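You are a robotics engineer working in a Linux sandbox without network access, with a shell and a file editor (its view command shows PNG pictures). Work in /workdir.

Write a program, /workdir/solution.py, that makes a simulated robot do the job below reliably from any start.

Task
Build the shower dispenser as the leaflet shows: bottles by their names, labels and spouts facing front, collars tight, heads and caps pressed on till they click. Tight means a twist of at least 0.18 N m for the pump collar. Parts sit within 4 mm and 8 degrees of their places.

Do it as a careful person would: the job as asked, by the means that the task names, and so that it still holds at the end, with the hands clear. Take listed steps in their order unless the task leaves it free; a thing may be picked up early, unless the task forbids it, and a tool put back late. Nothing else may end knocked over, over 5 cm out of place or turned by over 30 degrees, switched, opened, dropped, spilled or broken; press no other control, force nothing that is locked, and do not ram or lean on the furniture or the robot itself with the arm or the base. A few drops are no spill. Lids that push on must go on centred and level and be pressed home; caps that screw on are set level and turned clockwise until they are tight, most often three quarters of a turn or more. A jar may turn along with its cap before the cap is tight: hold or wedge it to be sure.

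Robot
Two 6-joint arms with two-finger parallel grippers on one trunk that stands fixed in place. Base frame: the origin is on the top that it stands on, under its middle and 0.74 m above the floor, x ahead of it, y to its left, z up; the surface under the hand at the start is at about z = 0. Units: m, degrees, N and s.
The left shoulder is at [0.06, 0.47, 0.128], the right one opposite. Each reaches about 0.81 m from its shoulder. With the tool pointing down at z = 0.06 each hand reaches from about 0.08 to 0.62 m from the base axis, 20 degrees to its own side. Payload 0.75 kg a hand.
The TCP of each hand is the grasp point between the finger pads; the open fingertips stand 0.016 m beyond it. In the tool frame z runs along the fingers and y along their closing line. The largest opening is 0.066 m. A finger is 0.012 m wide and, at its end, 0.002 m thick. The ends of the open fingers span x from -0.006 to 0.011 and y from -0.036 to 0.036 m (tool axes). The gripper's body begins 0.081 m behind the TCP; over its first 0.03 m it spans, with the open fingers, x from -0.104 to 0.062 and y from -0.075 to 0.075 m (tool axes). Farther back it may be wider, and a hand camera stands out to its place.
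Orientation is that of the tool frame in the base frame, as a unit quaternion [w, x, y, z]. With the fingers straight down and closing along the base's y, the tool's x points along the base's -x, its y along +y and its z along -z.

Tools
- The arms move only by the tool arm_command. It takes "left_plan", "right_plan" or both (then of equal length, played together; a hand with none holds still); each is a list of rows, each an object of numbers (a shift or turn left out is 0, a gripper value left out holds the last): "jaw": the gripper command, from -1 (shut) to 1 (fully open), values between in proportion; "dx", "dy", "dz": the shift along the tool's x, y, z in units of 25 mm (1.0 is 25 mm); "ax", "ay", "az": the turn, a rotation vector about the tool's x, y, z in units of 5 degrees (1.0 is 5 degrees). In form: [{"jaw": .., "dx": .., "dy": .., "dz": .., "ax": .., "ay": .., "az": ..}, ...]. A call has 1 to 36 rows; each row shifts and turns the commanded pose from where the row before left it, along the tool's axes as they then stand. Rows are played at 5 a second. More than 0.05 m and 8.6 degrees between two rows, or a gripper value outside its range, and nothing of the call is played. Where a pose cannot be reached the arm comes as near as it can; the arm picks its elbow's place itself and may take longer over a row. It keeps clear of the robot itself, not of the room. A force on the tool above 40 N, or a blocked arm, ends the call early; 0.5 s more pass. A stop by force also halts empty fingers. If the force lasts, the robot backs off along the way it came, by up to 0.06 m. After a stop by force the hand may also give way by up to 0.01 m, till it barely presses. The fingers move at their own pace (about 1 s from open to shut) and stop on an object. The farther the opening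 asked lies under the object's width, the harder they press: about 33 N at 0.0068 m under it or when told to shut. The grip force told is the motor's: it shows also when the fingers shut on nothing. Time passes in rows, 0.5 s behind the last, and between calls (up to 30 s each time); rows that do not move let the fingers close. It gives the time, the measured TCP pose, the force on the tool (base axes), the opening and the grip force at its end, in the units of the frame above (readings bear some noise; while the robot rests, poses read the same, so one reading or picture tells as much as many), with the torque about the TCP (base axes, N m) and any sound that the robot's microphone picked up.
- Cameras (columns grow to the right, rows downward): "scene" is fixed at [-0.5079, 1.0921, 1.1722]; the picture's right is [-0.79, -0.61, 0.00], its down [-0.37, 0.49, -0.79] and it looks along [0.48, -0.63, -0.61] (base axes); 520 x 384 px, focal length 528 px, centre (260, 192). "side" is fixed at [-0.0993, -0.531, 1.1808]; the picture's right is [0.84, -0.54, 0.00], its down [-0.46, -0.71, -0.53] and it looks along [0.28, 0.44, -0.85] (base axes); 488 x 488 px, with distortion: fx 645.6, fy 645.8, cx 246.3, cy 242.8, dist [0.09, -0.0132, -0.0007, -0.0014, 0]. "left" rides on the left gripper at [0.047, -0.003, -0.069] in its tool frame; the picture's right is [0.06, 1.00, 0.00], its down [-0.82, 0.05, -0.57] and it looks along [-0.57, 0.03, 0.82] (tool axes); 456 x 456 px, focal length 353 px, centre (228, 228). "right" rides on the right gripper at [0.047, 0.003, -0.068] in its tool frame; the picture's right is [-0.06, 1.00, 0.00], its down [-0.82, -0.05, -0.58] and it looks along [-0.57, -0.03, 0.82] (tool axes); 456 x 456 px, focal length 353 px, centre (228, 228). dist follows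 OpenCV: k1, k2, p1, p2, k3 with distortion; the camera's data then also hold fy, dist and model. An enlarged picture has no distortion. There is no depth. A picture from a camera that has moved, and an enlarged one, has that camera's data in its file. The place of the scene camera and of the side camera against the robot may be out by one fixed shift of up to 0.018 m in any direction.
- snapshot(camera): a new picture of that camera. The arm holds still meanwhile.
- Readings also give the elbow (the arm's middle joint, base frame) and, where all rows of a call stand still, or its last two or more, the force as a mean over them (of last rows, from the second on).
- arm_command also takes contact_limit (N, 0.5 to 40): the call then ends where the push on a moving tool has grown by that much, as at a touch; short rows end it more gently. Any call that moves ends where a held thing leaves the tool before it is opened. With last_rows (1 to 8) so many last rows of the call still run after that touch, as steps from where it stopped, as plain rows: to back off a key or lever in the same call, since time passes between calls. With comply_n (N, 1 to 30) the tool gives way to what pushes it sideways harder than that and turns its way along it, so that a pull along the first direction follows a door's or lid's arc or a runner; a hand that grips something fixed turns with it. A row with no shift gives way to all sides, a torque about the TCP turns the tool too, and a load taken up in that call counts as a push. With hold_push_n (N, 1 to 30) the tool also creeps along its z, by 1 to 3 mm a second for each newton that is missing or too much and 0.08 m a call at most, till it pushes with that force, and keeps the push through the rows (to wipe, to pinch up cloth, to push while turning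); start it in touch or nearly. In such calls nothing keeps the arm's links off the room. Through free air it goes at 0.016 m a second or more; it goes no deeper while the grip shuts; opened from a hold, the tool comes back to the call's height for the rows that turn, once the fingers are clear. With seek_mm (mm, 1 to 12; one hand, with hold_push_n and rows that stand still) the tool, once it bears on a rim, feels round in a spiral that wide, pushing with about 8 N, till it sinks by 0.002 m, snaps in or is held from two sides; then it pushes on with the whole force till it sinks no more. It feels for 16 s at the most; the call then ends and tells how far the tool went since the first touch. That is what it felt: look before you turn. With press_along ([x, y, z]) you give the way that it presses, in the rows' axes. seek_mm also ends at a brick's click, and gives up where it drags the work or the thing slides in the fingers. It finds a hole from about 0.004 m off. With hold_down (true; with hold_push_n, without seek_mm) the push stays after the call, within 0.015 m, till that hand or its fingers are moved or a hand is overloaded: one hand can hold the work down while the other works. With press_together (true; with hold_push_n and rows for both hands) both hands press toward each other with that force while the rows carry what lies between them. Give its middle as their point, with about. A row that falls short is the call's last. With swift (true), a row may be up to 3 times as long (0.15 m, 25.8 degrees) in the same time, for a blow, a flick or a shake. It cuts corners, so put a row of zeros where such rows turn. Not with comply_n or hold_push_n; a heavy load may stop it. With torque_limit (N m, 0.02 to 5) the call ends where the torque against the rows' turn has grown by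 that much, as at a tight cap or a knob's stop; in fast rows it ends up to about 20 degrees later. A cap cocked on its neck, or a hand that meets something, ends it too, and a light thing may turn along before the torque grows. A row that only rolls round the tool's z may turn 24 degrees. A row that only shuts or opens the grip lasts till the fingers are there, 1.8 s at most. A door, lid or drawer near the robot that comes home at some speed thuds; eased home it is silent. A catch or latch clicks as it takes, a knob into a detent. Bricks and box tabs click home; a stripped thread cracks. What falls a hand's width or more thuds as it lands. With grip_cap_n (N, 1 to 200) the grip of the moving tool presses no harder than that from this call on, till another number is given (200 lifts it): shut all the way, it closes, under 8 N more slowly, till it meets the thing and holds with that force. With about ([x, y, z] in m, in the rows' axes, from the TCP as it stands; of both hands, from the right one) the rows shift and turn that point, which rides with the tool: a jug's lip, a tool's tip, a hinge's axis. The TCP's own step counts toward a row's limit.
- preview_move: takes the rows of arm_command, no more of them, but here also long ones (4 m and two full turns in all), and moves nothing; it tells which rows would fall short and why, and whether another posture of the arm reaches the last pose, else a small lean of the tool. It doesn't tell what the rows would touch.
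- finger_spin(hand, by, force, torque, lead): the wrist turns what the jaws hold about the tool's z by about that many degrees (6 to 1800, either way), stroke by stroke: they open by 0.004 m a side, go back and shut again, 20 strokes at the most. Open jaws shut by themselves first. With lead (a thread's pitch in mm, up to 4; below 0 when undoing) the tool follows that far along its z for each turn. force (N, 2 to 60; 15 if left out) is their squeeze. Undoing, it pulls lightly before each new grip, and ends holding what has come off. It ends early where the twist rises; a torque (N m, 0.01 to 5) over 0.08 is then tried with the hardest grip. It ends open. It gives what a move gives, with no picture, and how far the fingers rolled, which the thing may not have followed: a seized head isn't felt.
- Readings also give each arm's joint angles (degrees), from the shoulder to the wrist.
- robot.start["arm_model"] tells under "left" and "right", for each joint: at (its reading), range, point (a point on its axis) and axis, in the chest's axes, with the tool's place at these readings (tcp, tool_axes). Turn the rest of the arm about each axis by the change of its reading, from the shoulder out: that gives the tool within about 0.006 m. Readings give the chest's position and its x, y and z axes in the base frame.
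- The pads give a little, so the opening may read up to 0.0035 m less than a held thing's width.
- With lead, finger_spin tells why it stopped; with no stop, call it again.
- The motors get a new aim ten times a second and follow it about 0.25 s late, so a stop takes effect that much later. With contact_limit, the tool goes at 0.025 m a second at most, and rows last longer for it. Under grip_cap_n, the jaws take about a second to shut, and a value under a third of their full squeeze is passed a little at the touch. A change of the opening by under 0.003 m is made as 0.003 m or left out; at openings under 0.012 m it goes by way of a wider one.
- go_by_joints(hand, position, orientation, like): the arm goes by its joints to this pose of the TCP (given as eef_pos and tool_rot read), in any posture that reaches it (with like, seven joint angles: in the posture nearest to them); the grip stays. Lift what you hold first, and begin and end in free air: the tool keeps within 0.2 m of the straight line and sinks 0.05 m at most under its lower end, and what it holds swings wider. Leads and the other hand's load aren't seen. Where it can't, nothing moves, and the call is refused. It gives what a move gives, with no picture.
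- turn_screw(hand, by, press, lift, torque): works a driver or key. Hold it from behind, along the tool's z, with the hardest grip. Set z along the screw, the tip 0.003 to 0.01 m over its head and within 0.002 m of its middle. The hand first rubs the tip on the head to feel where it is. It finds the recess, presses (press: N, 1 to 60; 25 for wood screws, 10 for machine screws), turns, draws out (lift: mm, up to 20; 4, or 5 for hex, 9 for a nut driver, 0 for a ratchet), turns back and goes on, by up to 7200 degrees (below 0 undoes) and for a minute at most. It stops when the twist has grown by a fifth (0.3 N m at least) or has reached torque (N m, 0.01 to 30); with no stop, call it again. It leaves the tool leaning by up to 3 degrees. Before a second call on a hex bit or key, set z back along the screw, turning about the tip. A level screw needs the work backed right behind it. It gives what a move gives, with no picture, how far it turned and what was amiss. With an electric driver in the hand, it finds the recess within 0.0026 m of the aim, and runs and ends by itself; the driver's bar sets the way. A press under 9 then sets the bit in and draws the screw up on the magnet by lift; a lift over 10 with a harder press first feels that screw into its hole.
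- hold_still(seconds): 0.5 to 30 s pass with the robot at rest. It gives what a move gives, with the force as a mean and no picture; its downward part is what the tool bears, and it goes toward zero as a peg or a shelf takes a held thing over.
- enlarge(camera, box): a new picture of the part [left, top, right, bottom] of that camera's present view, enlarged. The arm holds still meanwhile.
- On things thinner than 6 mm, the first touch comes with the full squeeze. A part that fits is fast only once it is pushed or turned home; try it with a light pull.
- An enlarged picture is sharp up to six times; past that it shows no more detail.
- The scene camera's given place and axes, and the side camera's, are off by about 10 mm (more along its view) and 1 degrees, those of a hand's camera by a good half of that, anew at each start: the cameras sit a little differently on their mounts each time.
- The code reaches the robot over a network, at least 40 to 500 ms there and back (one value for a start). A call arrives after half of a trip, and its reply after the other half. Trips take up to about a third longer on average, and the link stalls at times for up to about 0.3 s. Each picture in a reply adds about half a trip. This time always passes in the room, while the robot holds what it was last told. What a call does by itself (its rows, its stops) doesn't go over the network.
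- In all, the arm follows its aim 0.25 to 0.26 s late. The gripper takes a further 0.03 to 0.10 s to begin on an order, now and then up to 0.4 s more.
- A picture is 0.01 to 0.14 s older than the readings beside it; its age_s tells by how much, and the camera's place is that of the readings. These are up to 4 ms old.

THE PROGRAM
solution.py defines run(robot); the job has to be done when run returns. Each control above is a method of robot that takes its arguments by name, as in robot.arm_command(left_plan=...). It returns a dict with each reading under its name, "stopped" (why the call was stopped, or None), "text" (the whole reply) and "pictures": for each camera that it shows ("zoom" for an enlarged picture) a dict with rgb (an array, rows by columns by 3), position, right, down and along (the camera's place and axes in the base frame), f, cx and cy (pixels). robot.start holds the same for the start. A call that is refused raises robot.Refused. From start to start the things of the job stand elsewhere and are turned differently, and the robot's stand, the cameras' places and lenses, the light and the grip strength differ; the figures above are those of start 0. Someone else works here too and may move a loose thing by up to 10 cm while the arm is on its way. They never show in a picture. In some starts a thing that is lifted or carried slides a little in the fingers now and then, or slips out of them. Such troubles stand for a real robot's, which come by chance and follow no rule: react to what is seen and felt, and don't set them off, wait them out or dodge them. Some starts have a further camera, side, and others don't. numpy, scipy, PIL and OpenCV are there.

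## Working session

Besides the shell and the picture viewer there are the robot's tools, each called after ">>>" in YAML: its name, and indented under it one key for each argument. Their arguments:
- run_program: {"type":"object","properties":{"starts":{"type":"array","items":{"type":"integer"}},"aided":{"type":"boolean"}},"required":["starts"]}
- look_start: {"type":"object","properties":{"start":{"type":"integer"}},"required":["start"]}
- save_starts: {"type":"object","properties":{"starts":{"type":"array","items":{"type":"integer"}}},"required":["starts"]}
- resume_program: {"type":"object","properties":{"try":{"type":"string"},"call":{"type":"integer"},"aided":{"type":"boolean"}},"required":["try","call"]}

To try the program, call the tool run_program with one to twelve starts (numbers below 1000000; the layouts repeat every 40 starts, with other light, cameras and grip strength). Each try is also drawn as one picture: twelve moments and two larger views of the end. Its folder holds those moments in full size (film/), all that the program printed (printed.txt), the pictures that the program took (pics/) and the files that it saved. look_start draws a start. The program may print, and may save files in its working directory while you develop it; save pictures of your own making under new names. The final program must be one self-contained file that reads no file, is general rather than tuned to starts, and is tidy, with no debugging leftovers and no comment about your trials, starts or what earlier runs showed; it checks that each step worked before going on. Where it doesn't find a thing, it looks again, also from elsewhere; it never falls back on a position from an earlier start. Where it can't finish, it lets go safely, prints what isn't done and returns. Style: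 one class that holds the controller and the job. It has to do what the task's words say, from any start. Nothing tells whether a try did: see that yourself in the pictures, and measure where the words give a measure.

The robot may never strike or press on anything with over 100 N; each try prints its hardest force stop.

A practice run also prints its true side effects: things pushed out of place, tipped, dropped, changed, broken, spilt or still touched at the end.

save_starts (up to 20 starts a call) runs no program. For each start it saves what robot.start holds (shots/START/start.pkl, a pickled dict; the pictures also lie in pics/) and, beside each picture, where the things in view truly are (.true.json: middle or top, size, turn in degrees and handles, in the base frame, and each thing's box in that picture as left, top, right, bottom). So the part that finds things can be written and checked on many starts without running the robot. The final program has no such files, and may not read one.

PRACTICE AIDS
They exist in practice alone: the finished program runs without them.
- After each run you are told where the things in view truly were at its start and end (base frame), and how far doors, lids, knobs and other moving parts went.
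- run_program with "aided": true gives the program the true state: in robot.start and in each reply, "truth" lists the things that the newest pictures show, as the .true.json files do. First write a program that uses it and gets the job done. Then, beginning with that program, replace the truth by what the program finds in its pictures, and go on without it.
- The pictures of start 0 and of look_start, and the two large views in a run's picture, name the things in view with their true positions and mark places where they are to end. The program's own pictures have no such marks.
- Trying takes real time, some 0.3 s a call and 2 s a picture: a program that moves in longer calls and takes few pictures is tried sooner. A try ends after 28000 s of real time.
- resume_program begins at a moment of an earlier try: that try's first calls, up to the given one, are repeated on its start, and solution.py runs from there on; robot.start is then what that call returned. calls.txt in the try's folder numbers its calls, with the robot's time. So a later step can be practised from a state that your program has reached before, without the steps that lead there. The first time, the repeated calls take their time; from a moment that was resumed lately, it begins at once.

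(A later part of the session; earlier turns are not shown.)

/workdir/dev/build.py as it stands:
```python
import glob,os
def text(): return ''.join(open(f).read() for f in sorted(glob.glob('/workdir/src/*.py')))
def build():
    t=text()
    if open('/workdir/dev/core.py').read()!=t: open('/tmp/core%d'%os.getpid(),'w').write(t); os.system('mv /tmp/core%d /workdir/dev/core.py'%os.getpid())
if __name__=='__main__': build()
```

>>> run_program:
  starts: [16,23,24,25,26,27,28,29,30,31,32,33]
  aided: true

```text
start 16: the program ran to its end; ended at 2074 s after 1173 calls; force stops 0; side effects: none; picture: runs/038_start16/film.png
truly, at the start (base frame, m): lock bar middle [0.257, 0.389, 0.004], turned -91.0 degrees; drip grid middle [-0.002, 0.287, 0.007], turned -171.0 degrees; shampoo dispenser bottle middle [0.342, 0.41, 0.056], turned -59.0 degrees; soap pump middle [0.445, -0.114, 0.074], turned -94.0 degrees; conditioner dispenser bottle middle [0.471, 0.477, 0.056], turned -151.0 degrees; soap pump middle [0.441, -0.164, 0.074], turned -94.0 degrees; shower gel dispenser bottle middle [0.37, 0.293, 0.056], turned -76.0 degrees; soap pump middle [0.437, -0.214, 0.074], turned -94.0 degrees; pump collar middle [0.322, -0.063, 0.008], turned -67.0 degrees; pump head middle [0.178, -0.071, 0.009], turned -99.0 degrees; pump collar middle [0.304, -0.134, 0.008], turned 135.0 degrees; pump head middle [0.091, -0.076, 0.009], turned -125.0 degrees; pump collar middle [0.239, -0.16, 0.008], turned -102.0 degrees; pump head middle [0.241, -0.217, 0.009], turned -95.0 degrees; lock cap middle [0.17, 0.259, 0.008], turned 123.0 degrees; lock cap middle [0.107, 0.049, 0.008], turned -116.0 degrees
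truly, at the end (base frame, m): lock bar middle [0.25, 0.1, 0.115], turned -90.0 degrees; drip grid middle [0.194, 0.1, 0.029], turned -90.0 degrees; shampoo dispenser bottle middle [0.251, 0.171, 0.078], turned -90.0 degrees; soap pump middle [0.251, 0.172, 0.1], turned -66.0 degrees; conditioner dispenser bottle middle [0.25, 0.1, 0.078], turned -91.0 degrees; soap pump middle [0.251, 0.1, 0.1], turned -55.0 degrees; shower gel dispenser bottle middle [0.25, 0.028, 0.078], turned -92.0 degrees; soap pump middle [0.25, 0.029, 0.1], turned -61.0 degrees; pump collar middle [0.251, 0.171, 0.131], turned -88.0 degrees; pump head middle [0.236, 0.172, 0.162], turned -90.0 degrees; pump collar middle [0.25, 0.1, 0.131], turned -96.0 degrees; pump head middle [0.236, 0.1, 0.162], turned -90.0 degrees; pump collar middle [0.25, 0.028, 0.131], turned -96.0 degrees; pump head middle [0.235, 0.029, 0.162], turned -90.0 degrees; lock cap middle [0.25, 0.213, 0.127], turned 138.0 degrees; lock cap middle [0.25, -0.013, 0.127], turned 60.0 degrees
DONE
16 seen, worst 1.5 mm 2 deg; OK

start 23: the program ran to its end; ended at 2563 s after 1180 calls; force stops 0; side effects: none; picture: runs/038_start23/film.png
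truly, at the start (base frame, m): lock bar middle [0.475, 0.378, 0.004], turned 92.0 degrees; drip grid middle [0.068, 0.235, 0.007], turned -121.0 degrees; shampoo dispenser bottle middle [0.283, 0.369, 0.056], turned -94.0 degrees; soap pump middle [0.413, -0.061, 0.074], turned -80.0 degrees; conditioner dispenser bottle middle [0.354, 0.605, 0.056], turned 159.0 degrees; soap pump middle [0.422, -0.11, 0.074], turned -80.0 degrees; shower gel dispenser bottle middle [0.382, 0.255, 0.056], turned -91.0 degrees; soap pump middle [0.43, -0.159, 0.074], turned -80.0 degrees; pump collar middle [0.409, 0.042, 0.008], turned -78.0 degrees; pump head middle [0.133, -0.03, 0.009], turned -95.0 degrees; pump collar middle [0.321, -0.11, 0.008], turned -103.0 degrees; pump head middle [0.206, -0.115, 0.009], turned -61.0 degrees; pump collar middle [0.321, -0.172, 0.008], turned -75.0 degrees; pump head middle [0.109, -0.152, 0.009], turned -93.0 degrees; lock cap middle [0.155, 0.216, 0.008], turned -94.0 degrees; lock cap middle [0.131, 0.059, 0.008], turned 88.0 degrees
truly, at the end (base frame, m): lock bar middle [0.3, 0.15, 0.115], turned 90.0 degrees; drip grid middle [0.244, 0.149, 0.029], turned -90.0 degrees; shampoo dispenser bottle middle [0.3, 0.222, 0.078], turned -89.0 degrees; soap pump middle [0.3, 0.222, 0.1], turned -168.0 degrees; conditioner dispenser bottle middle [0.3, 0.15, 0.078], turned -90.0 degrees; soap pump middle [0.3, 0.15, 0.1], turned -16.0 degrees; shower gel dispenser bottle middle [0.3, 0.078, 0.078], turned -92.0 degrees; soap pump middle [0.301, 0.078, 0.1], turned -62.0 degrees; pump collar middle [0.3, 0.222, 0.131], turned 128.0 degrees; pump head middle [0.285, 0.222, 0.162], turned -90.0 degrees; pump collar middle [0.3, 0.15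, 0.131], turned -126.0 degrees; pump head middle [0.286, 0.15, 0.162], turned -89.0 degrees; pump collar middle [0.3, 0.078, 0.131], turned 51.0 degrees; pump head middle [0.286, 0.078, 0.162], turned -90.0 degrees; lock cap middle [0.3, 0.263, 0.127], turned -65.0 degrees; lock cap middle [0.3, 0.037, 0.127], turned -138.0 degrees
DONE
16 seen, worst 1.0 mm 2 deg; OK

start 24: the program ran to its end; ended at 325 s after 503 calls; force stops 0; side effects: none; picture: runs/038_start24/film.png
truly, at the start (base frame, m): lock bar middle [0.222, 0.376, 0.004], turned -91.0 degrees; drip grid middle [-0.012, 0.314, 0.007], turned 166.0 degrees; shampoo dispenser bottle middle [0.343, 0.373, 0.056], turned 90.0 degrees; soap pump middle [0.427, -0.13, 0.074], turned -102.0 degrees; conditioner dispenser bottle middle [0.312, 0.483, 0.056], turned -110.0 degrees; soap pump middle [0.417, -0.179, 0.074], turned -102.0 degrees; shower gel dispenser bottle middle [0.35, 0.177, 0.056], turned -180.0 degrees; soap pump middle [0.407, -0.228, 0.074], turned -102.0 degrees; pump collar middle [0.378, 0.0, 0.008], turned -108.0 degrees; pump head middle [0.234, -0.095, 0.009], turned -103.0 degrees; pump collar middle [0.307, -0.122, 0.008], turned -120.0 degrees; pump head middle [0.218, -0.165, 0.009], turned -62.0 degrees; pump collar middle [0.307, -0.259, 0.008], turned -61.0 degrees; pump head middle [0.195, -0.232, 0.009], turned -8.0 degrees; lock cap middle [0.103, 0.095, 0.008], turned -107.0 degrees; lock cap middle [0.132, -0.108, 0.008], turned -173.0 degrees
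truly, at the end (base frame, m): lock bar middle [0.222, 0.376, 0.004], turned -91.0 degrees; drip grid middle [-0.012, 0.314, 0.007], turned 166.0 degrees; shampoo dispenser bottle middle [0.343, 0.373, 0.056], turned 90.0 degrees; soap pump middle [0.427, -0.13, 0.074], turned -102.0 degrees; conditioner dispenser bottle middle [0.312, 0.483, 0.056], turned -110.0 degrees; soap pump middle [0.417, -0.179, 0.074], turned -102.0 degrees; shower gel dispenser bottle middle [0.35, 0.177, 0.056], turned -180.0 degrees; soap pump middle [0.407, -0.228, 0.074], turned -102.0 degrees; pump collar middle [0.378, 0.0, 0.008], turned -108.0 degrees; pump head middle [0.234, -0.095, 0.009], turned -103.0 degrees; pump collar middle [0.307, -0.122, 0.008], turned -120.0 degrees; pump head middle [0.218, -0.165, 0.009], turned -62.0 degrees; pump collar middle [0.307, -0.259, 0.008], turned -61.0 degrees; pump head middle [0.195, -0.232, 0.009], turned -8.0 degrees; lock cap middle [0.103, 0.095, 0.008], turned -107.0 degrees; lock cap middle [0.132, -0.108, 0.008], turned -173.0 degrees
Trying again: no arm can bring the drip grid to its place
Trying again: no arm can bring the drip grid to its place
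Trying again: no arm can bring the drip grid to its place
Trying again: no arm can bring the drip grid to its place
FAILED no arm can bring the drip grid to its place
16 seen, worst 582.7 mm 179 deg; BAD(16) lock bar 111mm 0deg, drip grid 190mm 77deg, shampoo bottle 143mm 179deg

start 25: the program ran to its end; ended at 2160 s after 1269 calls; force stops 0; side effects: none; picture: runs/038_start25/film.png
truly, at the start (base frame, m): lock bar middle [0.105, 0.214, 0.004], turned 114.0 degrees; drip grid middle [0.306, 0.252, 0.007], turned 71.0 degrees; shampoo dispenser bottle middle [0.422, 0.207, 0.056], turned 67.0 degrees; soap pump middle [0.46, -0.274, 0.074], turned -116.0 degrees; conditioner dispenser bottle middle [0.366, 0.395, 0.056], turned -77.0 degrees; soap pump middle [0.438, -0.319, 0.074], turned -116.0 degrees; shower gel dispenser bottle middle [0.412, -0.018, 0.056], turned -125.0 degrees; soap pump middle [0.416, -0.364, 0.074], turned -116.0 degrees; pump collar middle [0.383, -0.131, 0.008], turned -72.0 degrees; pump head middle [0.147, -0.14, 0.009], turned -74.0 degrees; pump collar middle [0.306, -0.288, 0.008], turned -116.0 degrees; pump head middle [0.104, -0.205, 0.009], turned -59.0 degrees; pump collar middle [0.293, -0.359, 0.008], turned -95.0 degrees; pump head middle [0.208, -0.423, 0.009], turned 29.0 degrees; lock cap middle [0.187, -0.046, 0.008], turned -153.0 degrees; lock cap middle [0.126, -0.077, 0.008], turned -77.0 degrees
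truly, at the end (base frame, m): lock bar middle [0.3, -0.051, 0.115], turned 90.0 degrees; drip grid middle [0.244, -0.05, 0.029], turned 90.0 degrees; shampoo dispenser bottle middle [0.3, 0.021, 0.078], turned -90.0 degrees; soap pump middle [0.3, 0.022, 0.1], turned -71.0 degrees; conditioner dispenser bottle middle [0.3, -0.05, 0.078], turned -92.0 degrees; soap pump middle [0.3, -0.05, 0.1], turned -120.0 degrees; shower gel dispenser bottle middle [0.3, -0.122, 0.078], turned -90.0 degrees; soap pump middle [0.3, -0.122, 0.1], turned -165.0 degrees; pump collar middle [0.3, 0.021, 0.131], turned -171.0 degrees; pump head middle [0.285, 0.022, 0.162], turned -90.0 degrees; pump collar middle [0.3, -0.05, 0.131], turned -153.0 degrees; pump head middle [0.285, -0.05, 0.162], turned -90.0 degrees; pump collar middle [0.3, -0.122, 0.131], turned -132.0 degrees; pump head middle [0.285, -0.122, 0.162], turned -90.0 degrees; lock cap middle [0.3, 0.063, 0.127], turned -22.0 degrees; lock cap middle [0.3, -0.163, 0.127], turned 115.0 degrees
Trying again: the pump head does not go into its seat
DONE
16 seen, worst 1.1 mm 5 deg; OK

start 26: the program ran to its end; ended at 2416 s after 1173 calls; force stops 0; side effects: none; picture: runs/038_start26/film.png
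truly, at the start (base frame, m): lock bar middle [0.206, 0.282, 0.004], turned 117.0 degrees; drip grid middle [0.549, 0.278, 0.007], turned 3.0 degrees; shampoo dispenser bottle middle [0.422, 0.167, 0.056], turned -64.0 degrees; soap pump middle [0.425, -0.131, 0.074], turned -111.0 degrees; conditioner dispenser bottle middle [0.419, 0.387, 0.056], turned 56.0 degrees; soap pump middle [0.407, -0.178, 0.074], turned -111.0 degrees; shower gel dispenser bottle middle [0.439, 0.075, 0.056], turned -106.0 degrees; soap pump middle [0.389, -0.225, 0.074], turned -111.0 degrees; pump collar middle [0.278, -0.201, 0.008], turned -107.0 degrees; pump head middle [0.051, -0.154, 0.009], turned -91.0 degrees; pump collar middle [0.249, -0.273, 0.008], turned -46.0 degrees; pump head middle [0.138, -0.251, 0.009], turned 113.0 degrees; pump collar middle [0.338, -0.32, 0.008], turned -120.0 degrees; pump head middle [0.147, -0.321, 0.009], turned -114.0 degrees; lock cap middle [0.112, 0.039, 0.008], turned -80.0 degrees; lock cap middle [0.139, -0.134, 0.008], turned -78.0 degrees
truly, at the end (base frame, m): lock bar middle [0.25, 0.0, 0.115], turned 90.0 degrees; drip grid middle [0.195, -0.001, 0.029], turned -90.0 degrees; shampoo dispenser bottle middle [0.25, 0.072, 0.078], turned -88.0 degrees; soap pump middle [0.25, 0.072, 0.1], turned -143.0 degrees; conditioner dispenser bottle middle [0.25, 0.0, 0.078], turned -92.0 degrees; soap pump middle [0.25, -0.001, 0.1], turned -80.0 degrees; shower gel dispenser bottle middle [0.25, -0.072, 0.078], turned -90.0 degrees; soap pump middle [0.25, -0.072, 0.1], turned 148.0 degrees; pump collar middle [0.25, 0.072, 0.132], turned 13.0 degrees; pump head middle [0.235, 0.072, 0.162], turned -89.0 degrees; pump collar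 middle [0.25, 0.0, 0.131], turned -82.0 degrees; pump head middle [0.235, -0.001, 0.162], turned -90.0 degrees; pump collar middle [0.25, -0.072, 0.131], turned -67.0 degrees; pump head middle [0.236, -0.072, 0.162], turned -91.0 degrees; lock cap middle [0.25, 0.113, 0.127], turned -155.0 degrees; lock cap middle [0.25, -0.113, 0.127], turned -122.0 degrees
DONE
16 seen, worst 1.4 mm 2 deg; OK

start 27: the program ran to its end; ended at 2145 s after 1137 calls; force stops 0; side effects: none; picture: runs/038_start27/film.png
truly, at the start (base frame, m): lock bar middle [0.269, 0.375, 0.004], turned -96.0 degrees; drip grid middle [-0.003, 0.165, 0.007], turned -79.0 degrees; shampoo dispenser bottle middle [0.456, 0.36, 0.056], turned 71.0 degrees; soap pump middle [0.458, -0.166, 0.074], turned -92.0 degrees; conditioner dispenser bottle middle [0.352, 0.48, 0.056], turned 139.0 degrees; soap pump middle [0.456, -0.216, 0.074], turned -92.0 degrees; shower gel dispenser bottle middle [0.474, 0.175, 0.056], turned 117.0 degrees; soap pump middle [0.455, -0.266, 0.074], turned -92.0 degrees; pump collar middle [0.403, -0.092, 0.008], turned -116.0 degrees; pump head middle [0.115, -0.079, 0.009], turned -130.0 degrees; pump collar middle [0.286, -0.151, 0.008], turned 47.0 degrees; pump head middle [0.089, -0.151, 0.009], turned -92.0 degrees; pump collar middle [0.265, -0.347, 0.008], turned 5.0 degrees; pump head middle [0.193, -0.31, 0.009], turned -85.0 degrees; lock cap middle [0.314, 0.223, 0.008], turned -32.0 degrees; lock cap middle [0.146, 0.031, 0.008], turned -116.0 degrees
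truly, at the end (base frame, m): lock bar middle [0.3, 0.05, 0.115], turned -90.0 degrees; drip grid middle [0.244, 0.051, 0.029], turned -90.0 degrees; shampoo dispenser bottle middle [0.3, 0.122, 0.078], turned -92.0 degrees; soap pump middle [0.3, 0.122, 0.1], turned -73.0 degrees; conditioner dispenser bottle middle [0.3, 0.05, 0.078], turned -91.0 degrees; soap pump middle [0.3, 0.049, 0.1], turned -65.0 degrees; shower gel dispenser bottle middle [0.3, -0.022, 0.078], turned -92.0 degrees; soap pump middle [0.3, -0.022, 0.1], turned -43.0 degrees; pump collar middle [0.3, 0.122, 0.131], turned -111.0 degrees; pump head middle [0.285, 0.123, 0.162], turned -90.0 degrees; pump collar middle [0.3, 0.05, 0.131], turned 85.0 degrees; pump head middle [0.285, 0.049, 0.162], turned -90.0 degrees; pump collar middle [0.3, -0.022, 0.131], turned 161.0 degrees; pump head middle [0.286, -0.022, 0.162], turned -90.0 degrees; lock cap middle [0.3, 0.163, 0.127], turned -91.0 degrees; lock cap middle [0.3, -0.063, 0.127], turned -157.0 degrees
DONE
16 seen, worst 1.1 mm 2 deg; OK

start 28: the program ran to its end; ended at 2315 s after 1094 calls; force stops 0; side effects: none; picture: runs/038_start28/film.png
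truly, at the start (base frame, m): lock bar middle [0.079, 0.216, 0.004], turned 74.0 degrees; drip grid middle [0.357, 0.242, 0.007], turned 163.0 degrees; shampoo dispenser bottle middle [0.331, 0.349, 0.056], turned -90.0 degrees; soap pump middle [0.442, -0.063, 0.074], turned -85.0 degrees; conditioner dispenser bottle middle [0.51, 0.338, 0.056], turned -65.0 degrees; soap pump middle [0.446, -0.113, 0.074], turned -85.0 degrees; shower gel dispenser bottle middle [0.478, 0.085, 0.056], turned -93.0 degrees; soap pump middle [0.45, -0.163, 0.074], turned -85.0 degrees; pump collar middle [0.328, -0.144, 0.008], turned -85.0 degrees; pump head middle [0.161, -0.042, 0.009], turned -103.0 degrees; pump collar middle [0.363, -0.245, 0.008], turned -98.0 degrees; pump head middle [0.143, -0.174, 0.009], turned -66.0 degrees; pump collar middle [0.28, -0.293, 0.008], turned -83.0 degrees; pump head middle [0.279, -0.191, 0.009], turned -95.0 degrees; lock cap middle [0.195, 0.158, 0.008], turned -101.0 degrees; lock cap middle [0.173, 0.033, 0.008], turned -122.0 degrees
truly, at the end (base frame, m): lock bar middle [0.3, 0.05, 0.115], turned 90.0 degrees; drip grid middle [0.244, 0.05, 0.029], turned 90.0 degrees; shampoo dispenser bottle middle [0.3, 0.122, 0.078], turned -90.0 degrees; soap pump middle [0.3, 0.122, 0.1], turned -88.0 degrees; conditioner dispenser bottle middle [0.3, 0.05, 0.078], turned -92.0 degrees; soap pump middle [0.3, 0.049, 0.1], turned -80.0 degrees; shower gel dispenser bottle middle [0.3, -0.022, 0.078], turned -91.0 degrees; soap pump middle [0.301, -0.022, 0.1], turned -61.0 degrees; pump collar middle [0.3, 0.122, 0.131], turned -96.0 degrees; pump head middle [0.285, 0.122, 0.162], turned -90.0 degrees; pump collar middle [0.3,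 0.05, 0.131], turned -32.0 degrees; pump head middle [0.286, -0.022, 0.162], turned -91.0 degrees; pump collar middle [0.3, -0.022, 0.131], turned -46.0 degrees; pump head middle [0.285, 0.049, 0.162], turned -90.0 degrees; lock cap middle [0.3, 0.163, 0.127], turned 95.0 degrees; lock cap middle [0.3, -0.063, 0.127], turned -136.0 degrees
DONE
16 seen, worst 1.1 mm 2 deg; OK

start 29: the program ran to its end; ended at 989 s after 672 calls; force stops 0; side effects: none; picture: runs/038_start29/film.png
truly, at the start (base frame, m): lock bar middle [0.305, 0.366, 0.004], turned -88.0 degrees; drip grid middle [0.2, 0.319, 0.007], turned -81.0 degrees; shampoo dispenser bottle middle [0.405, 0.265, 0.056], turned -83.0 degrees; soap pump middle [0.412, -0.282, 0.074], turned -60.0 degrees; conditioner dispenser bottle middle [0.387, 0.382, 0.056], turned -66.0 degrees; soap pump middle [0.436, -0.326, 0.074], turned -60.0 degrees; shower gel dispenser bottle middle [0.404, 0.189, 0.056], turned -112.0 degrees; soap pump middle [0.461, -0.369, 0.074], turned -60.0 degrees; pump collar middle [0.353, -0.182, 0.008], turned -123.0 degrees; pump head middle [0.09, -0.079, 0.009], turned -72.0 degrees; pump collar middle [0.293, -0.257, 0.008], turned 82.0 degrees; pump head middle [0.177, -0.283, 0.009], turned -78.0 degrees; pump collar middle [0.28, -0.377, 0.008], turned -96.0 degrees; pump head middle [0.12, -0.228, 0.009], turned -92.0 degrees; lock cap middle [0.123, 0.006, 0.008], turned 38.0 degrees; lock cap middle [0.184, -0.029, 0.008], turned 98.0 degrees
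truly, at the end (base frame, m): lock bar middle [0.3, 0.0, 0.115], turned 90.0 degrees; drip grid middle [0.244, 0.001, 0.029], turned -90.0 degrees; shampoo dispenser bottle middle [0.299, 0.073, 0.078], turned -90.0 degrees; soap pump middle [0.412, -0.282, 0.074], turned -60.0 degrees; conditioner dispenser bottle middle [0.301, 0.0, 0.078], turned -90.0 degrees; soap pump middle [0.436, -0.326, 0.074], turned -60.0 degrees; shower gel dispenser bottle middle [0.3, -0.072, 0.078], turned -91.0 degrees; soap pump middle [0.461, -0.369, 0.074], turned -60.0 degrees; pump collar middle [0.353, -0.182, 0.008], turned -123.0 degrees; pump head middle [0.09, -0.079, 0.009], turned -72.0 degrees; pump collar middle [0.293, -0.257, 0.008], turned 82.0 degrees; pump head middle [0.177, -0.283, 0.009], turned -78.0 degrees; pump collar middle [0.28, -0.377, 0.008], turned -96.0 degrees; pump head middle [0.12, -0.228, 0.009], turned -92.0 degrees; lock cap middle [0.3, -0.113, 0.127], turned 128.0 degrees; lock cap middle [0.3, 0.113, 0.127], turned -129.0 degrees
Trying again: the pump rack is not to be seen
Trying again: the pump rack is not to be seen
Trying again: the pump rack is not to be seen
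Trying again: the pump rack is not to be seen
FAILED the pump rack is not to be seen
16 seen, worst 338.8 mm 18 deg; BAD(9) pump 239mm 0deg, pump 289mm 0deg, pump 339mm 0deg

start 30: the program ran to its end; ended at 2201 s after 1161 calls; force stops 0; side effects: none; picture: runs/038_start30/film.png
truly, at the start (base frame, m): lock bar middle [0.369, 0.433, 0.004], turned 177.0 degrees; drip grid middle [0.079, 0.174, 0.007], turned -77.0 degrees; shampoo dispenser bottle middle [0.313, 0.341, 0.056], turned 69.0 degrees; soap pump middle [0.487, -0.121, 0.074], turned -91.0 degrees; conditioner dispenser bottle middle [0.364, 0.532, 0.056], turned -149.0 degrees; soap pump middle [0.486, -0.171, 0.074], turned -91.0 degrees; shower gel dispenser bottle middle [0.399, 0.116, 0.056], turned -52.0 degrees; soap pump middle [0.485, -0.221, 0.074], turned -91.0 degrees; pump collar middle [0.381, -0.155, 0.008], turned -128.0 degrees; pump head middle [0.14, -0.097, 0.009], turned -85.0 degrees; pump collar middle [0.354, -0.215, 0.008], turned -62.0 degrees; pump head middle [0.273, -0.205, 0.009], turned -80.0 degrees; pump collar middle [0.284, -0.305, 0.008], turned -98.0 degrees; pump head middle [0.132, -0.304, 0.009], turned -109.0 degrees; lock cap middle [0.161, 0.059, 0.008], turned -108.0 degrees; lock cap middle [0.184, 0.12, 0.008], turned -105.0 degrees
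truly, at the end (base frame, m): lock bar middle [0.3, 0.05, 0.115], turned 90.0 degrees; drip grid middle [0.244, 0.05, 0.029], turned -90.0 degrees; shampoo dispenser bottle middle [0.3, 0.122, 0.078], turned -92.0 degrees; soap pump middle [0.299, 0.121, 0.1], turned -6.0 degrees; conditioner dispenser bottle middle [0.3, 0.05, 0.078], turned -91.0 degrees; soap pump middle [0.3, 0.05, 0.1], turned -86.0 degrees; shower gel dispenser bottle middle [0.3, -0.021, 0.078], turned -90.0 degrees; soap pump middle [0.3, -0.021, 0.1], turned -63.0 degrees; pump collar middle [0.3, 0.122, 0.131], turned -74.0 degrees; pump head middle [0.285, 0.121, 0.162], turned -90.0 degrees; pump collar middle [0.3, 0.05, 0.131], turned -146.0 degrees; pump head middle [0.285, 0.05, 0.162], turned -90.0 degrees; pump collar middle [0.3, -0.021, 0.131], turned -74.0 degrees; pump head middle [0.285, -0.021, 0.162], turned -90.0 degrees; lock cap middle [0.3, -0.063, 0.127], turned -145.0 degrees; lock cap middle [0.3, 0.163, 0.127], turned -59.0 degrees
DONE
16 seen, worst 1.4 mm 2 deg; OK

start 31: the program ran to its end; ended at 2352 s after 1124 calls; force stops 0; side effects: none; picture: runs/038_start31/film.png
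truly, at the start (base frame, m): lock bar middle [0.479, 0.336, 0.004], turned 97.0 degrees; drip grid middle [0.044, 0.195, 0.007], turned 174.0 degrees; shampoo dispenser bottle middle [0.361, 0.296, 0.056], turned -94.0 degrees; soap pump middle [0.452, -0.24, 0.074], turned -113.0 degrees; conditioner dispenser bottle middle [0.28, 0.324, 0.056], turned -79.0 degrees; soap pump middle [0.432, -0.286, 0.074], turned -113.0 degrees; shower gel dispenser bottle middle [0.452, 0.103, 0.056], turned -69.0 degrees; soap pump middle [0.413, -0.332, 0.074], turned -113.0 degrees; pump collar middle [0.374, -0.088, 0.008], turned -105.0 degrees; pump head middle [0.255, -0.157, 0.009], turned 174.0 degrees; pump collar middle [0.425, -0.154, 0.008], turned -54.0 degrees; pump head middle [0.154, -0.164, 0.009], turned -81.0 degrees; pump collar middle [0.311, -0.259, 0.008], turned -82.0 degrees; pump head middle [0.101, -0.249, 0.009], turned -86.0 degrees; lock cap middle [0.18, 0.057, 0.008], turned 83.0 degrees; lock cap middle [0.157, -0.073, 0.008], turned 36.0 degrees
truly, at the end (base frame, m): lock bar middle [0.301, 0.05, 0.115], turned -90.0 degrees; drip grid middle [0.244, 0.049, 0.029], turned -90.0 degrees; shampoo dispenser bottle middle [0.3, 0.122, 0.078], turned -91.0 degrees; soap pump middle [0.3, 0.122, 0.1], turned -151.0 degrees; conditioner dispenser bottle middle [0.299, 0.049, 0.078], turned -90.0 degrees; soap pump middle [0.299, 0.049, 0.1], turned -77.0 degrees; shower gel dispenser bottle middle [0.301, -0.021, 0.078], turned -90.0 degrees; soap pump middle [0.3, -0.021, 0.1], turned -100.0 degrees; pump collar middle [0.3, 0.122, 0.131], turned 172.0 degrees; pump head middle [0.285, 0.122, 0.162], turned -89.0 degrees; pump collar middle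 [0.299, 0.049, 0.131], turned 90.0 degrees; pump head middle [0.284, 0.049, 0.162], turned -91.0 degrees; pump collar middle [0.301, -0.021, 0.131], turned -45.0 degrees; pump head middle [0.286, -0.021, 0.162], turned -90.0 degrees; lock cap middle [0.3, 0.163, 0.127], turned -99.0 degrees; lock cap middle [0.3, -0.063, 0.127], turned 21.0 degrees
DONE
16 seen, worst 2.6 mm 1 deg; OK

start 32: the program ran to its end; ended at 2153 s after 1124 calls; force stops 0; side effects: none; picture: runs/038_start32/film.png
truly, at the start (base frame, m): lock bar middle [0.243, 0.359, 0.004], turned -107.0 degrees; drip grid middle [-0.016, 0.242, 0.007], turned 102.0 degrees; shampoo dispenser bottle middle [0.393, 0.275, 0.056], turned -49.0 degrees; soap pump middle [0.407, -0.145, 0.074], turned -112.0 degrees; conditioner dispenser bottle middle [0.365, 0.408, 0.056], turned -120.0 degrees; soap pump middle [0.388, -0.192, 0.074], turned -112.0 degrees; shower gel dispenser bottle middle [0.343, 0.031, 0.056], turned -85.0 degrees; soap pump middle [0.37, -0.238, 0.074], turned -112.0 degrees; pump collar middle [0.268, -0.177, 0.008], turned -94.0 degrees; pump head middle [0.054, -0.079, 0.009], turned -119.0 degrees; pump collar middle [0.268, -0.26, 0.008], turned -92.0 degrees; pump head middle [0.149, -0.219, 0.009], turned 50.0 degrees; pump collar middle [0.293, -0.367, 0.008], turned -98.0 degrees; pump head middle [0.14, -0.282, 0.009], turned -53.0 degrees; lock cap middle [0.127, 0.038, 0.008], turned -59.0 degrees; lock cap middle [0.111, -0.042, 0.008], turned -92.0 degrees
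truly, at the end (base frame, m): lock bar middle [0.251, 0.001, 0.115], turned -90.0 degrees; drip grid middle [0.194, 0.001, 0.029], turned 90.0 degrees; shampoo dispenser bottle middle [0.25, 0.072, 0.078], turned -88.0 degrees; soap pump middle [0.25, 0.072, 0.1], turned -145.0 degrees; conditioner dispenser bottle middle [0.251, 0.0, 0.078], turned -90.0 degrees; soap pump middle [0.251, 0.0, 0.1], turned 115.0 degrees; shower gel dispenser bottle middle [0.25, -0.072, 0.078], turned -92.0 degrees; soap pump middle [0.25, -0.072, 0.1], turned 47.0 degrees; pump collar middle [0.25, 0.072, 0.132], turned -3.0 degrees; pump head middle [0.235, 0.072, 0.162], turned -91.0 degrees; pump collar middle [0.251, 0.0, 0.131], turned -53.0 degrees; pump head middle [0.236, 0.0, 0.162], turned -90.0 degrees; pump collar middle [0.25, -0.072, 0.131], turned -139.0 degrees; pump head middle [0.236, -0.072, 0.162], turned -91.0 degrees; lock cap middle [0.25, 0.113, 0.127], turned 60.0 degrees; lock cap middle [0.25, -0.113, 0.127], turned 89.0 degrees
DONE
16 seen, worst 1.7 mm 2 deg; OK

start 33: the program ran to its end; ended at 1949 s after 1093 calls; force stops 0; side effects: none; picture: runs/038_start33/film.png
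truly, at the start (base frame, m): lock bar middle [0.229, 0.4, 0.004], turned -138.0 degrees; drip grid middle [0.034, 0.128, 0.007], turned -141.0 degrees; shampoo dispenser bottle middle [0.423, 0.4, 0.056], turned 127.0 degrees; soap pump middle [0.47, -0.174, 0.074], turned -83.0 degrees; conditioner dispenser bottle middle [0.404, 0.499, 0.056], turned 140.0 degrees; soap pump middle [0.476, -0.223, 0.074], turned -83.0 degrees; shower gel dispenser bottle middle [0.407, 0.208, 0.056], turned -108.0 degrees; soap pump middle [0.483, -0.273, 0.074], turned -83.0 degrees; pump collar middle [0.381, -0.068, 0.008], turned -71.0 degrees; pump head middle [0.098, -0.068, 0.009], turned -69.0 degrees; pump collar middle [0.347, -0.13, 0.008], turned -91.0 degrees; pump head middle [0.197, -0.164, 0.009], turned -65.0 degrees; pump collar middle [0.342, -0.194, 0.008], turned 107.0 degrees; pump head middle [0.256, -0.241, 0.009], turned -103.0 degrees; lock cap middle [0.164, 0.107, 0.008], turned -81.0 degrees; lock cap middle [0.124, 0.026, 0.008], turned -83.0 degrees
truly, at the end (base frame, m): lock bar middle [0.299, 0.049, 0.115], turned 90.0 degrees; drip grid middle [0.244, 0.051, 0.029], turned -90.0 degrees; shampoo dispenser bottle middle [0.3, 0.122, 0.078], turned -92.0 degrees; soap pump middle [0.3, 0.122, 0.1], turned 2.0 degrees; conditioner dispenser bottle middle [0.3, 0.049, 0.078], turned -92.0 degrees; soap pump middle [0.299, 0.05, 0.1], turned -64.0 degrees; shower gel dispenser bottle middle [0.299, -0.022, 0.078], turned -93.0 degrees; soap pump middle [0.299, -0.022, 0.1], turned -46.0 degrees; pump collar middle [0.3, 0.122, 0.131], turned 111.0 degrees; pump head middle [0.285, 0.122, 0.162], turned -91.0 degrees; pump collar middle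 [0.3, 0.049, 0.131], turned -98.0 degrees; pump head middle [0.285, 0.05, 0.162], turned -91.0 degrees; pump collar middle [0.299, -0.022, 0.131], turned 153.0 degrees; pump head middle [0.284, -0.022, 0.162], turned -91.0 degrees; lock cap middle [0.3, 0.163, 0.127], turned 35.0 degrees; lock cap middle [0.299, -0.063, 0.127], turned 22.0 degrees
DONE
16 seen, worst 2.2 mm 3 deg; OK
```

```bash
cd /workdir && ls && cp -r src src_038 && wc -l src/*.py && cat solution.py && cat dev/rig.py
```

```text
dev
pics
runs
shots
solution.py
src
src_032
src_034
src_037
start0
view
   10 src/00_head.py
  167 src/10_geometry.py
  137 src/20_shapes.py
   56 src/22_parts.py
   44 src/24_kinds.py
  220 src/30_vision.py
  202 src/32_search.py
   87 src/35_motion.py
  157 src/37_planning.py
  786 src/40_job.py
 1866 total
import sys; sys.path.insert(0,'/workdir/dev')
from rig import run
"""development harness: call counting, checkpoints, logging (log.txt), marked shots"""
import pickle, sys, os, glob, time, traceback
import build; build.build()
from core import *
import core
np.set_printoptions(precision=4,suppress=True,linewidth=220)
KIND={k.name:k for k in STEPS+[PUMP_RACK,LEAFLET_STAND]}
TRUE={'drip grid':DRIP_GRID,'lock bar':LOCK_BAR,'shampoo dispenser bottle':SHAMPOO,'conditioner dispenser bottle':CONDITIONER,'shower gel dispenser bottle':SHOWER_GEL,'lock cap':LOCK_CAP,'soap pump':SOAP_PUMP,'pump collar':PUMP_COLLAR,'pump head':PUMP_HEAD}
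START=int((os.getcwd().split('start')+['0'])[1].split('_')[0].split('/')[0] or 0)
LOG=[]; OUT=[sys.stdout]; JOB=[None]
def say(*a): print('#%d'%(JOB[0].robot.n if JOB[0] else 0),*a,file=OUT[0],flush=True)
def err(a,b): return np.r_[(a[:3,3]-b[:3,3])*1e3,untwist(a@inverse(b))[3:]*57.3].round(1)
def pos(P): return '(%.3f %.3f %.3f y%.0f t%.0f)'%(*P[:3,3],bearing(P[:,0]),tilt(P))
def mark(v,form,pose):
    if hasattr(v,'slim'): v.slim.setdefault('marks',[]).append((form,inverse(v.pose)@pose))
def spy(name,iv,iform,ipose):
    f=getattr(core,name)
    def g(*a,**k):
        r=f(*a,**k); who=sys._getframe(1).f_code.co_name
        if JOB[0] and hasattr(Builder,who):
            v=a[iv][0] if isinstance(a[iv],list) else a[iv]; form=getattr(a[iform],'form',a[iform]); mark(v,form,r.pose)
            say('  ',who,name,err(r.pose,a[ipose]),'q%.2f n%d'%(r.quality,r.count),'c%.2f'%r.cover if hasattr(r,'cover') else '')
        return r
    setattr(core,name,g)
_oh=core.overhang
def oh(*a):
    r=_oh(*a)
    if JOB[0] and abs(r)>.003: say('   OVERHANG %.3f'%r)
    return r
core.overhang=oh
_co=core.contrast
def co(*a):
    r=_co(*a)
    if JOB[0] and sys._getframe(1).f_code.co_name=='revisit': say('   contrast %.2f'%r)
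    return r
core.contrast=co
spy('fit',0,1,2); spy('refit',0,1,2); spy('examine',0,1,2)
class Proxy:
    def __init__(s,robot,n=0): s.r=robot; s.n=n; s.start=robot.start; s.Refused=robot.Refused; s.truth=robot.start.get('truth')
    def __getattr__(s,k):
        f=getattr(s.r,k)
        def g(**kw):
            r=f(**kw); s.n+=1
            if r.get('truth'): s.truth=r['truth']
            if r.get('pictures'): s.pic=list(r['pictures'].values())[0]
            if r.get('heard'): say('  HEARD',r['heard'],k)
            if r.get('stopped') and 'torque_limit' not in kw: say('  STOP',r['stopped'][:110])
            if k=='arm_command' and 'short' in r['text']: say('  SHORT',[l for l in r['text'].split('\n') if 'short' in l][0][:200])
            return r
        return g
def slim(v):
    if not hasattr(v,'slim'): v.slim=dict(arm=v.arm.name,pic={**v.pic,'rgb':cv2.imencode('.jpg',np.ascontiguousarray(v.pic['rgb'][...,::-1]),[1,97,cv2.IMWRITE_JPEG_SAMPLING_FACTOR,cv2.IMWRITE_JPEG_SAMPLING_FACTOR_444])[1]},opening=v.opening,truth=v.truth,n=v.n)
    return v.slim
def fat(job,d):
    pic=dict(d['pic'])
    if pic['rgb'].ndim<3: pic['rgb']=cv2.imdecode(pic['rgb'],1)[...,::-1]
    v=make_view([a for a in job.arms if a.name==d['arm']][0],pic,d['opening']); v.pic=pic; v.truth=d['truth']; v.n=d['n']; v.slim=d; return v
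class Rig(Builder):
    def __init__(s,robot):
        super().__init__(Proxy(robot)); s.shots=[]; JOB[0]=s
    def note(s,r):
        super().note(r); LOG.append(dict(call=s.robot.n,t=r['time'],**{a.name:dict(q=a.q,c=a.command,b=a.bias,T=s.tool(a)[:3,3],w=a.opening,F=r[a.name+'_ft_force']+r[a.name+'_ft_torque']) for a in s.arms}))
    def look(s,arm):
        v=super().look(arm); v.pic=s.robot.pic; v.truth=s.robot.truth; v.n=s.robot.n; s.shots.append(slim(v)); return v
    def prepare(s):
        if s.parts: return
        super().prepare(); say('base',pos(s.base),*[calibrate(a,s.base).round(1) for a in s.arms]); s.save('cal',True)
    def take_stock(s):
        if s.parts: return
        super().take_stock(); say('stock',*[p.kind.name[-6:]+('LOST' if p.lost else pos(p.pose)) for p in s.parts])
    def set_aside(s,part):
        if not s.seated(): super().set_aside(part)
    def check_labels(s):
        if len(s.seated())<5: super().check_labels()
    def install(s,kind,seat):
        say('INSTALL',kind.name,'%.2f'%seat[1,3],'t%.0f'%s.reading['time']); s.save('%d'%s.robot.n); super().install(kind,seat)
    def find_base(s,arm):
        say(' SEARCH base'); super().find_base(arm); say(' found',pos(s.base))
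    def search(s,part):
        say(' SEARCH',part.kind.name); s.save('%d'%s.robot.n); super().search(part); say(' found',pos(part.pose))
    def plan(s,part,goal):
        r=super().plan(part,goal); h=r[0]; say(' plan',h.arm.name,h.heading,h.lean,'%.2f'%h.cost,h.q.round().astype(int),'' if r[2] is goal else 'RELAY '+pos(r[2])); return r
    def check_grip(s,arm,v):
        p=arm.held; o=p.in_hand; super().check_grip(arm,v); T=s.tool(arm); mark(v,p.kind.form,T@p.in_hand); c=at(z=p.kind.tip+.005); e=err(p.in_hand@c,o@c)
        say('   grip',e,'q%.2f'%best_fit(v,p.kind.form,[],T@p.in_hand,(1e-4,)*3+(.1,)*3).quality,'w%.4f'%arm.opening,'SLID'*int(abs(e).max()>3))
    def lower(s,arm,goal,top,bottom):
        e=err(s.tool(arm),goal); h=super().lower(arm,goal,top,bottom); say('   lower',e[:3],'->',err(s.tool(arm),goal),'BLOCKED'*int(h>bottom+.003)); return h
    def push(s,arm,home,*a):
        n=s.robot.n; super().push(arm,home,*a); say('   push',s.robot.n-n,err(s.tool(arm),home),s.reading[arm.name+'_ft_force'])
    def settle(s,arm,*a):
        r=super().settle(arm,*a)
        if not r: say('   settle BLOCKED',err(s.tool(arm),a[0]))
        return r
    def landing(s,*a):
        r=super().landing(*a); say('   LANDING',pos(r)); return r
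    def attempt(s,step,*a):
        def f(*a):
            try: return step(*a)
            except (RuntimeError,s.robot.Refused) as e: say(' TROUBLE',e); raise
        return super().attempt(f,*a)
    def spin(s,arm,*a):
        t=super().spin(arm,*a); s.tw.append('%.0f:%.2f'%(arm.q[5],t)+'S'*bool(s.reading['stopped'])); return t
    def stroke(s,arm):
        s.tw=['w%.4f'%arm.opening]; r=super().stroke(arm); say('   stroke',*s.tw,'w%.4f'%arm.opening,r); return r
    def save(s,name,views=False):
        d={k:v for k,v in s.__dict__.items() if k not in('robot','views','shots')}; d['views']=[slim(v) for v in s.views if views]; d['n']=s.robot.n
        d['reading']={k:v for k,v in s.reading.items() if k!='pictures'}; pickle.dump(d,open(name+'.ck','wb'))
    def dump(s): pickle.dump(LOG,open('log.pkl','wb')); pickle.dump(s.shots,open('shots.pkl','wb')); s.save('end')
def load(f,robot=None):
    d=pickle.load(open(f,'rb')); s=Rig.__new__(Rig); s.__dict__.update(d); s.shots=[]; s.views=[fat(s,v) for v in d['views']]
    s.fixtures=[(MAST,np.eye(4))]+[(ARM_FOOT,at(*a.shoulder[:2])) for a in s.arms]
    for p in s.parts:
        p.kind=KIND[p.kind.name]
        if hasattr(p,'fast'): p.done=p.fast; p.proud=0
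        if p.seat is not None: p.seat=min(p.kind.seats,key=lambda x:apart(x,p.seat))
    if robot: s.robot=Proxy(robot,d['n']); JOB[0]=s
    return s
def verdict(T):
    """worst deviations from the finished dispenser (relative to the bar)"""
    if not T: return ''
    T=[t for t in T if t['name'] in TRUE]; bar=[t for t in T if t['name']=='lock bar']
    if not bar: return 'no bar'
    y0=(bar[0]['yaw']+180)%180-90; B=at(*bar[0]['centre'][:2],0,y0); bad=[]; worst=[0,0]
    for t in T:
        k=TRUE[t['name']]; c=k.form.bounds.mean(0); d=min(norm(apply(B@x,c)-t['centre']) for x in k.seats)*1e3
        a=max(abs((t['yaw']+90-y0+k.period/2)%k.period-k.period/2)*(k.period>90),t['tilt']); worst=np.maximum(worst,[d,a])
        if d>3.5 or a>6: bad.append('%s %.0fmm %.0fdeg'%(k.name,d,a))
    return '%d seen, worst %.1f mm %.0f deg; '%(len(T),*worst)+('OK' if not bad else 'BAD(%d) '%len(bad)+', '.join(bad[:3]))
def rundir(r): return glob.glob('/workdir/runs/'+r+'*')[0] if '_' not in r else '/workdir/runs/'+r.replace('_','_start')
def run(robot,ck=None,then=None):
    OUT[0]=open('log.txt','w'); t0=time.time(); j=load(rundir(ck[0])+'/%s.ck'%ck[1],robot) if ck else Rig(robot)
    try: (then or Rig.build)(j); j.withdraw(); say('DONE'); print('DONE')
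    except RuntimeError as e: say('FAILED',e); print('FAILED',e)
    except Exception: say('CRASH',traceback.format_exc()); print('CRASH')
    finally: j.robot.snapshot(camera='scene'); say('VERDICT',verdict(j.robot.truth)); print(verdict(j.robot.truth)); j.dump(); say('real %.0f cpu %.0f'%(time.time()-t0,time.process_time()))
def draw(v,sh,M,z=2,im=None,col=(0,255,0),others=(),gamma=1):
    if im is None: im=cv2.resize((255*(v.pic['rgb'][...,::-1]/255.)**gamma).astype(np.uint8),None,fx=z,fy=z,interpolation=cv2.INTER_CUBIC)
    if sh is not None:
        for p in visible_edges(v,sh,M,others).where: cv2.circle(im,tuple(np.round(((p+.5)*z-.5)*16).astype(int).tolist()),14,col,-1,cv2.LINE_AA,4)
    return im
def sheet(ims,cols,f='/workdir/view/a.png'):
    ims=list(ims)
    while len(ims)%cols: ims.append(0*ims[0])
    cv2.imwrite(f,np.vstack([np.hstack(ims[i:i+cols]) for i in range(0,len(ims),cols)]))
def sub(f,*pairs):
    f=glob.glob('/workdir/src/'+f+'*')[0]; s=open(f).read()
    for a,b in zip(pairs[::2],pairs[1::2]):
        assert s.count(a)==1,(s.count(a),a); s=s.replace(a,b)
    open(f,'w').write(s)
def swap(f,a,b,new):
    f=glob.glob('/workdir/src/'+f+'*')[0]; s=open(f).read(); i=s.index(a); j=s.index(b,i+1); open(f,'w').write(s[:i]+new+s[j:])
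```

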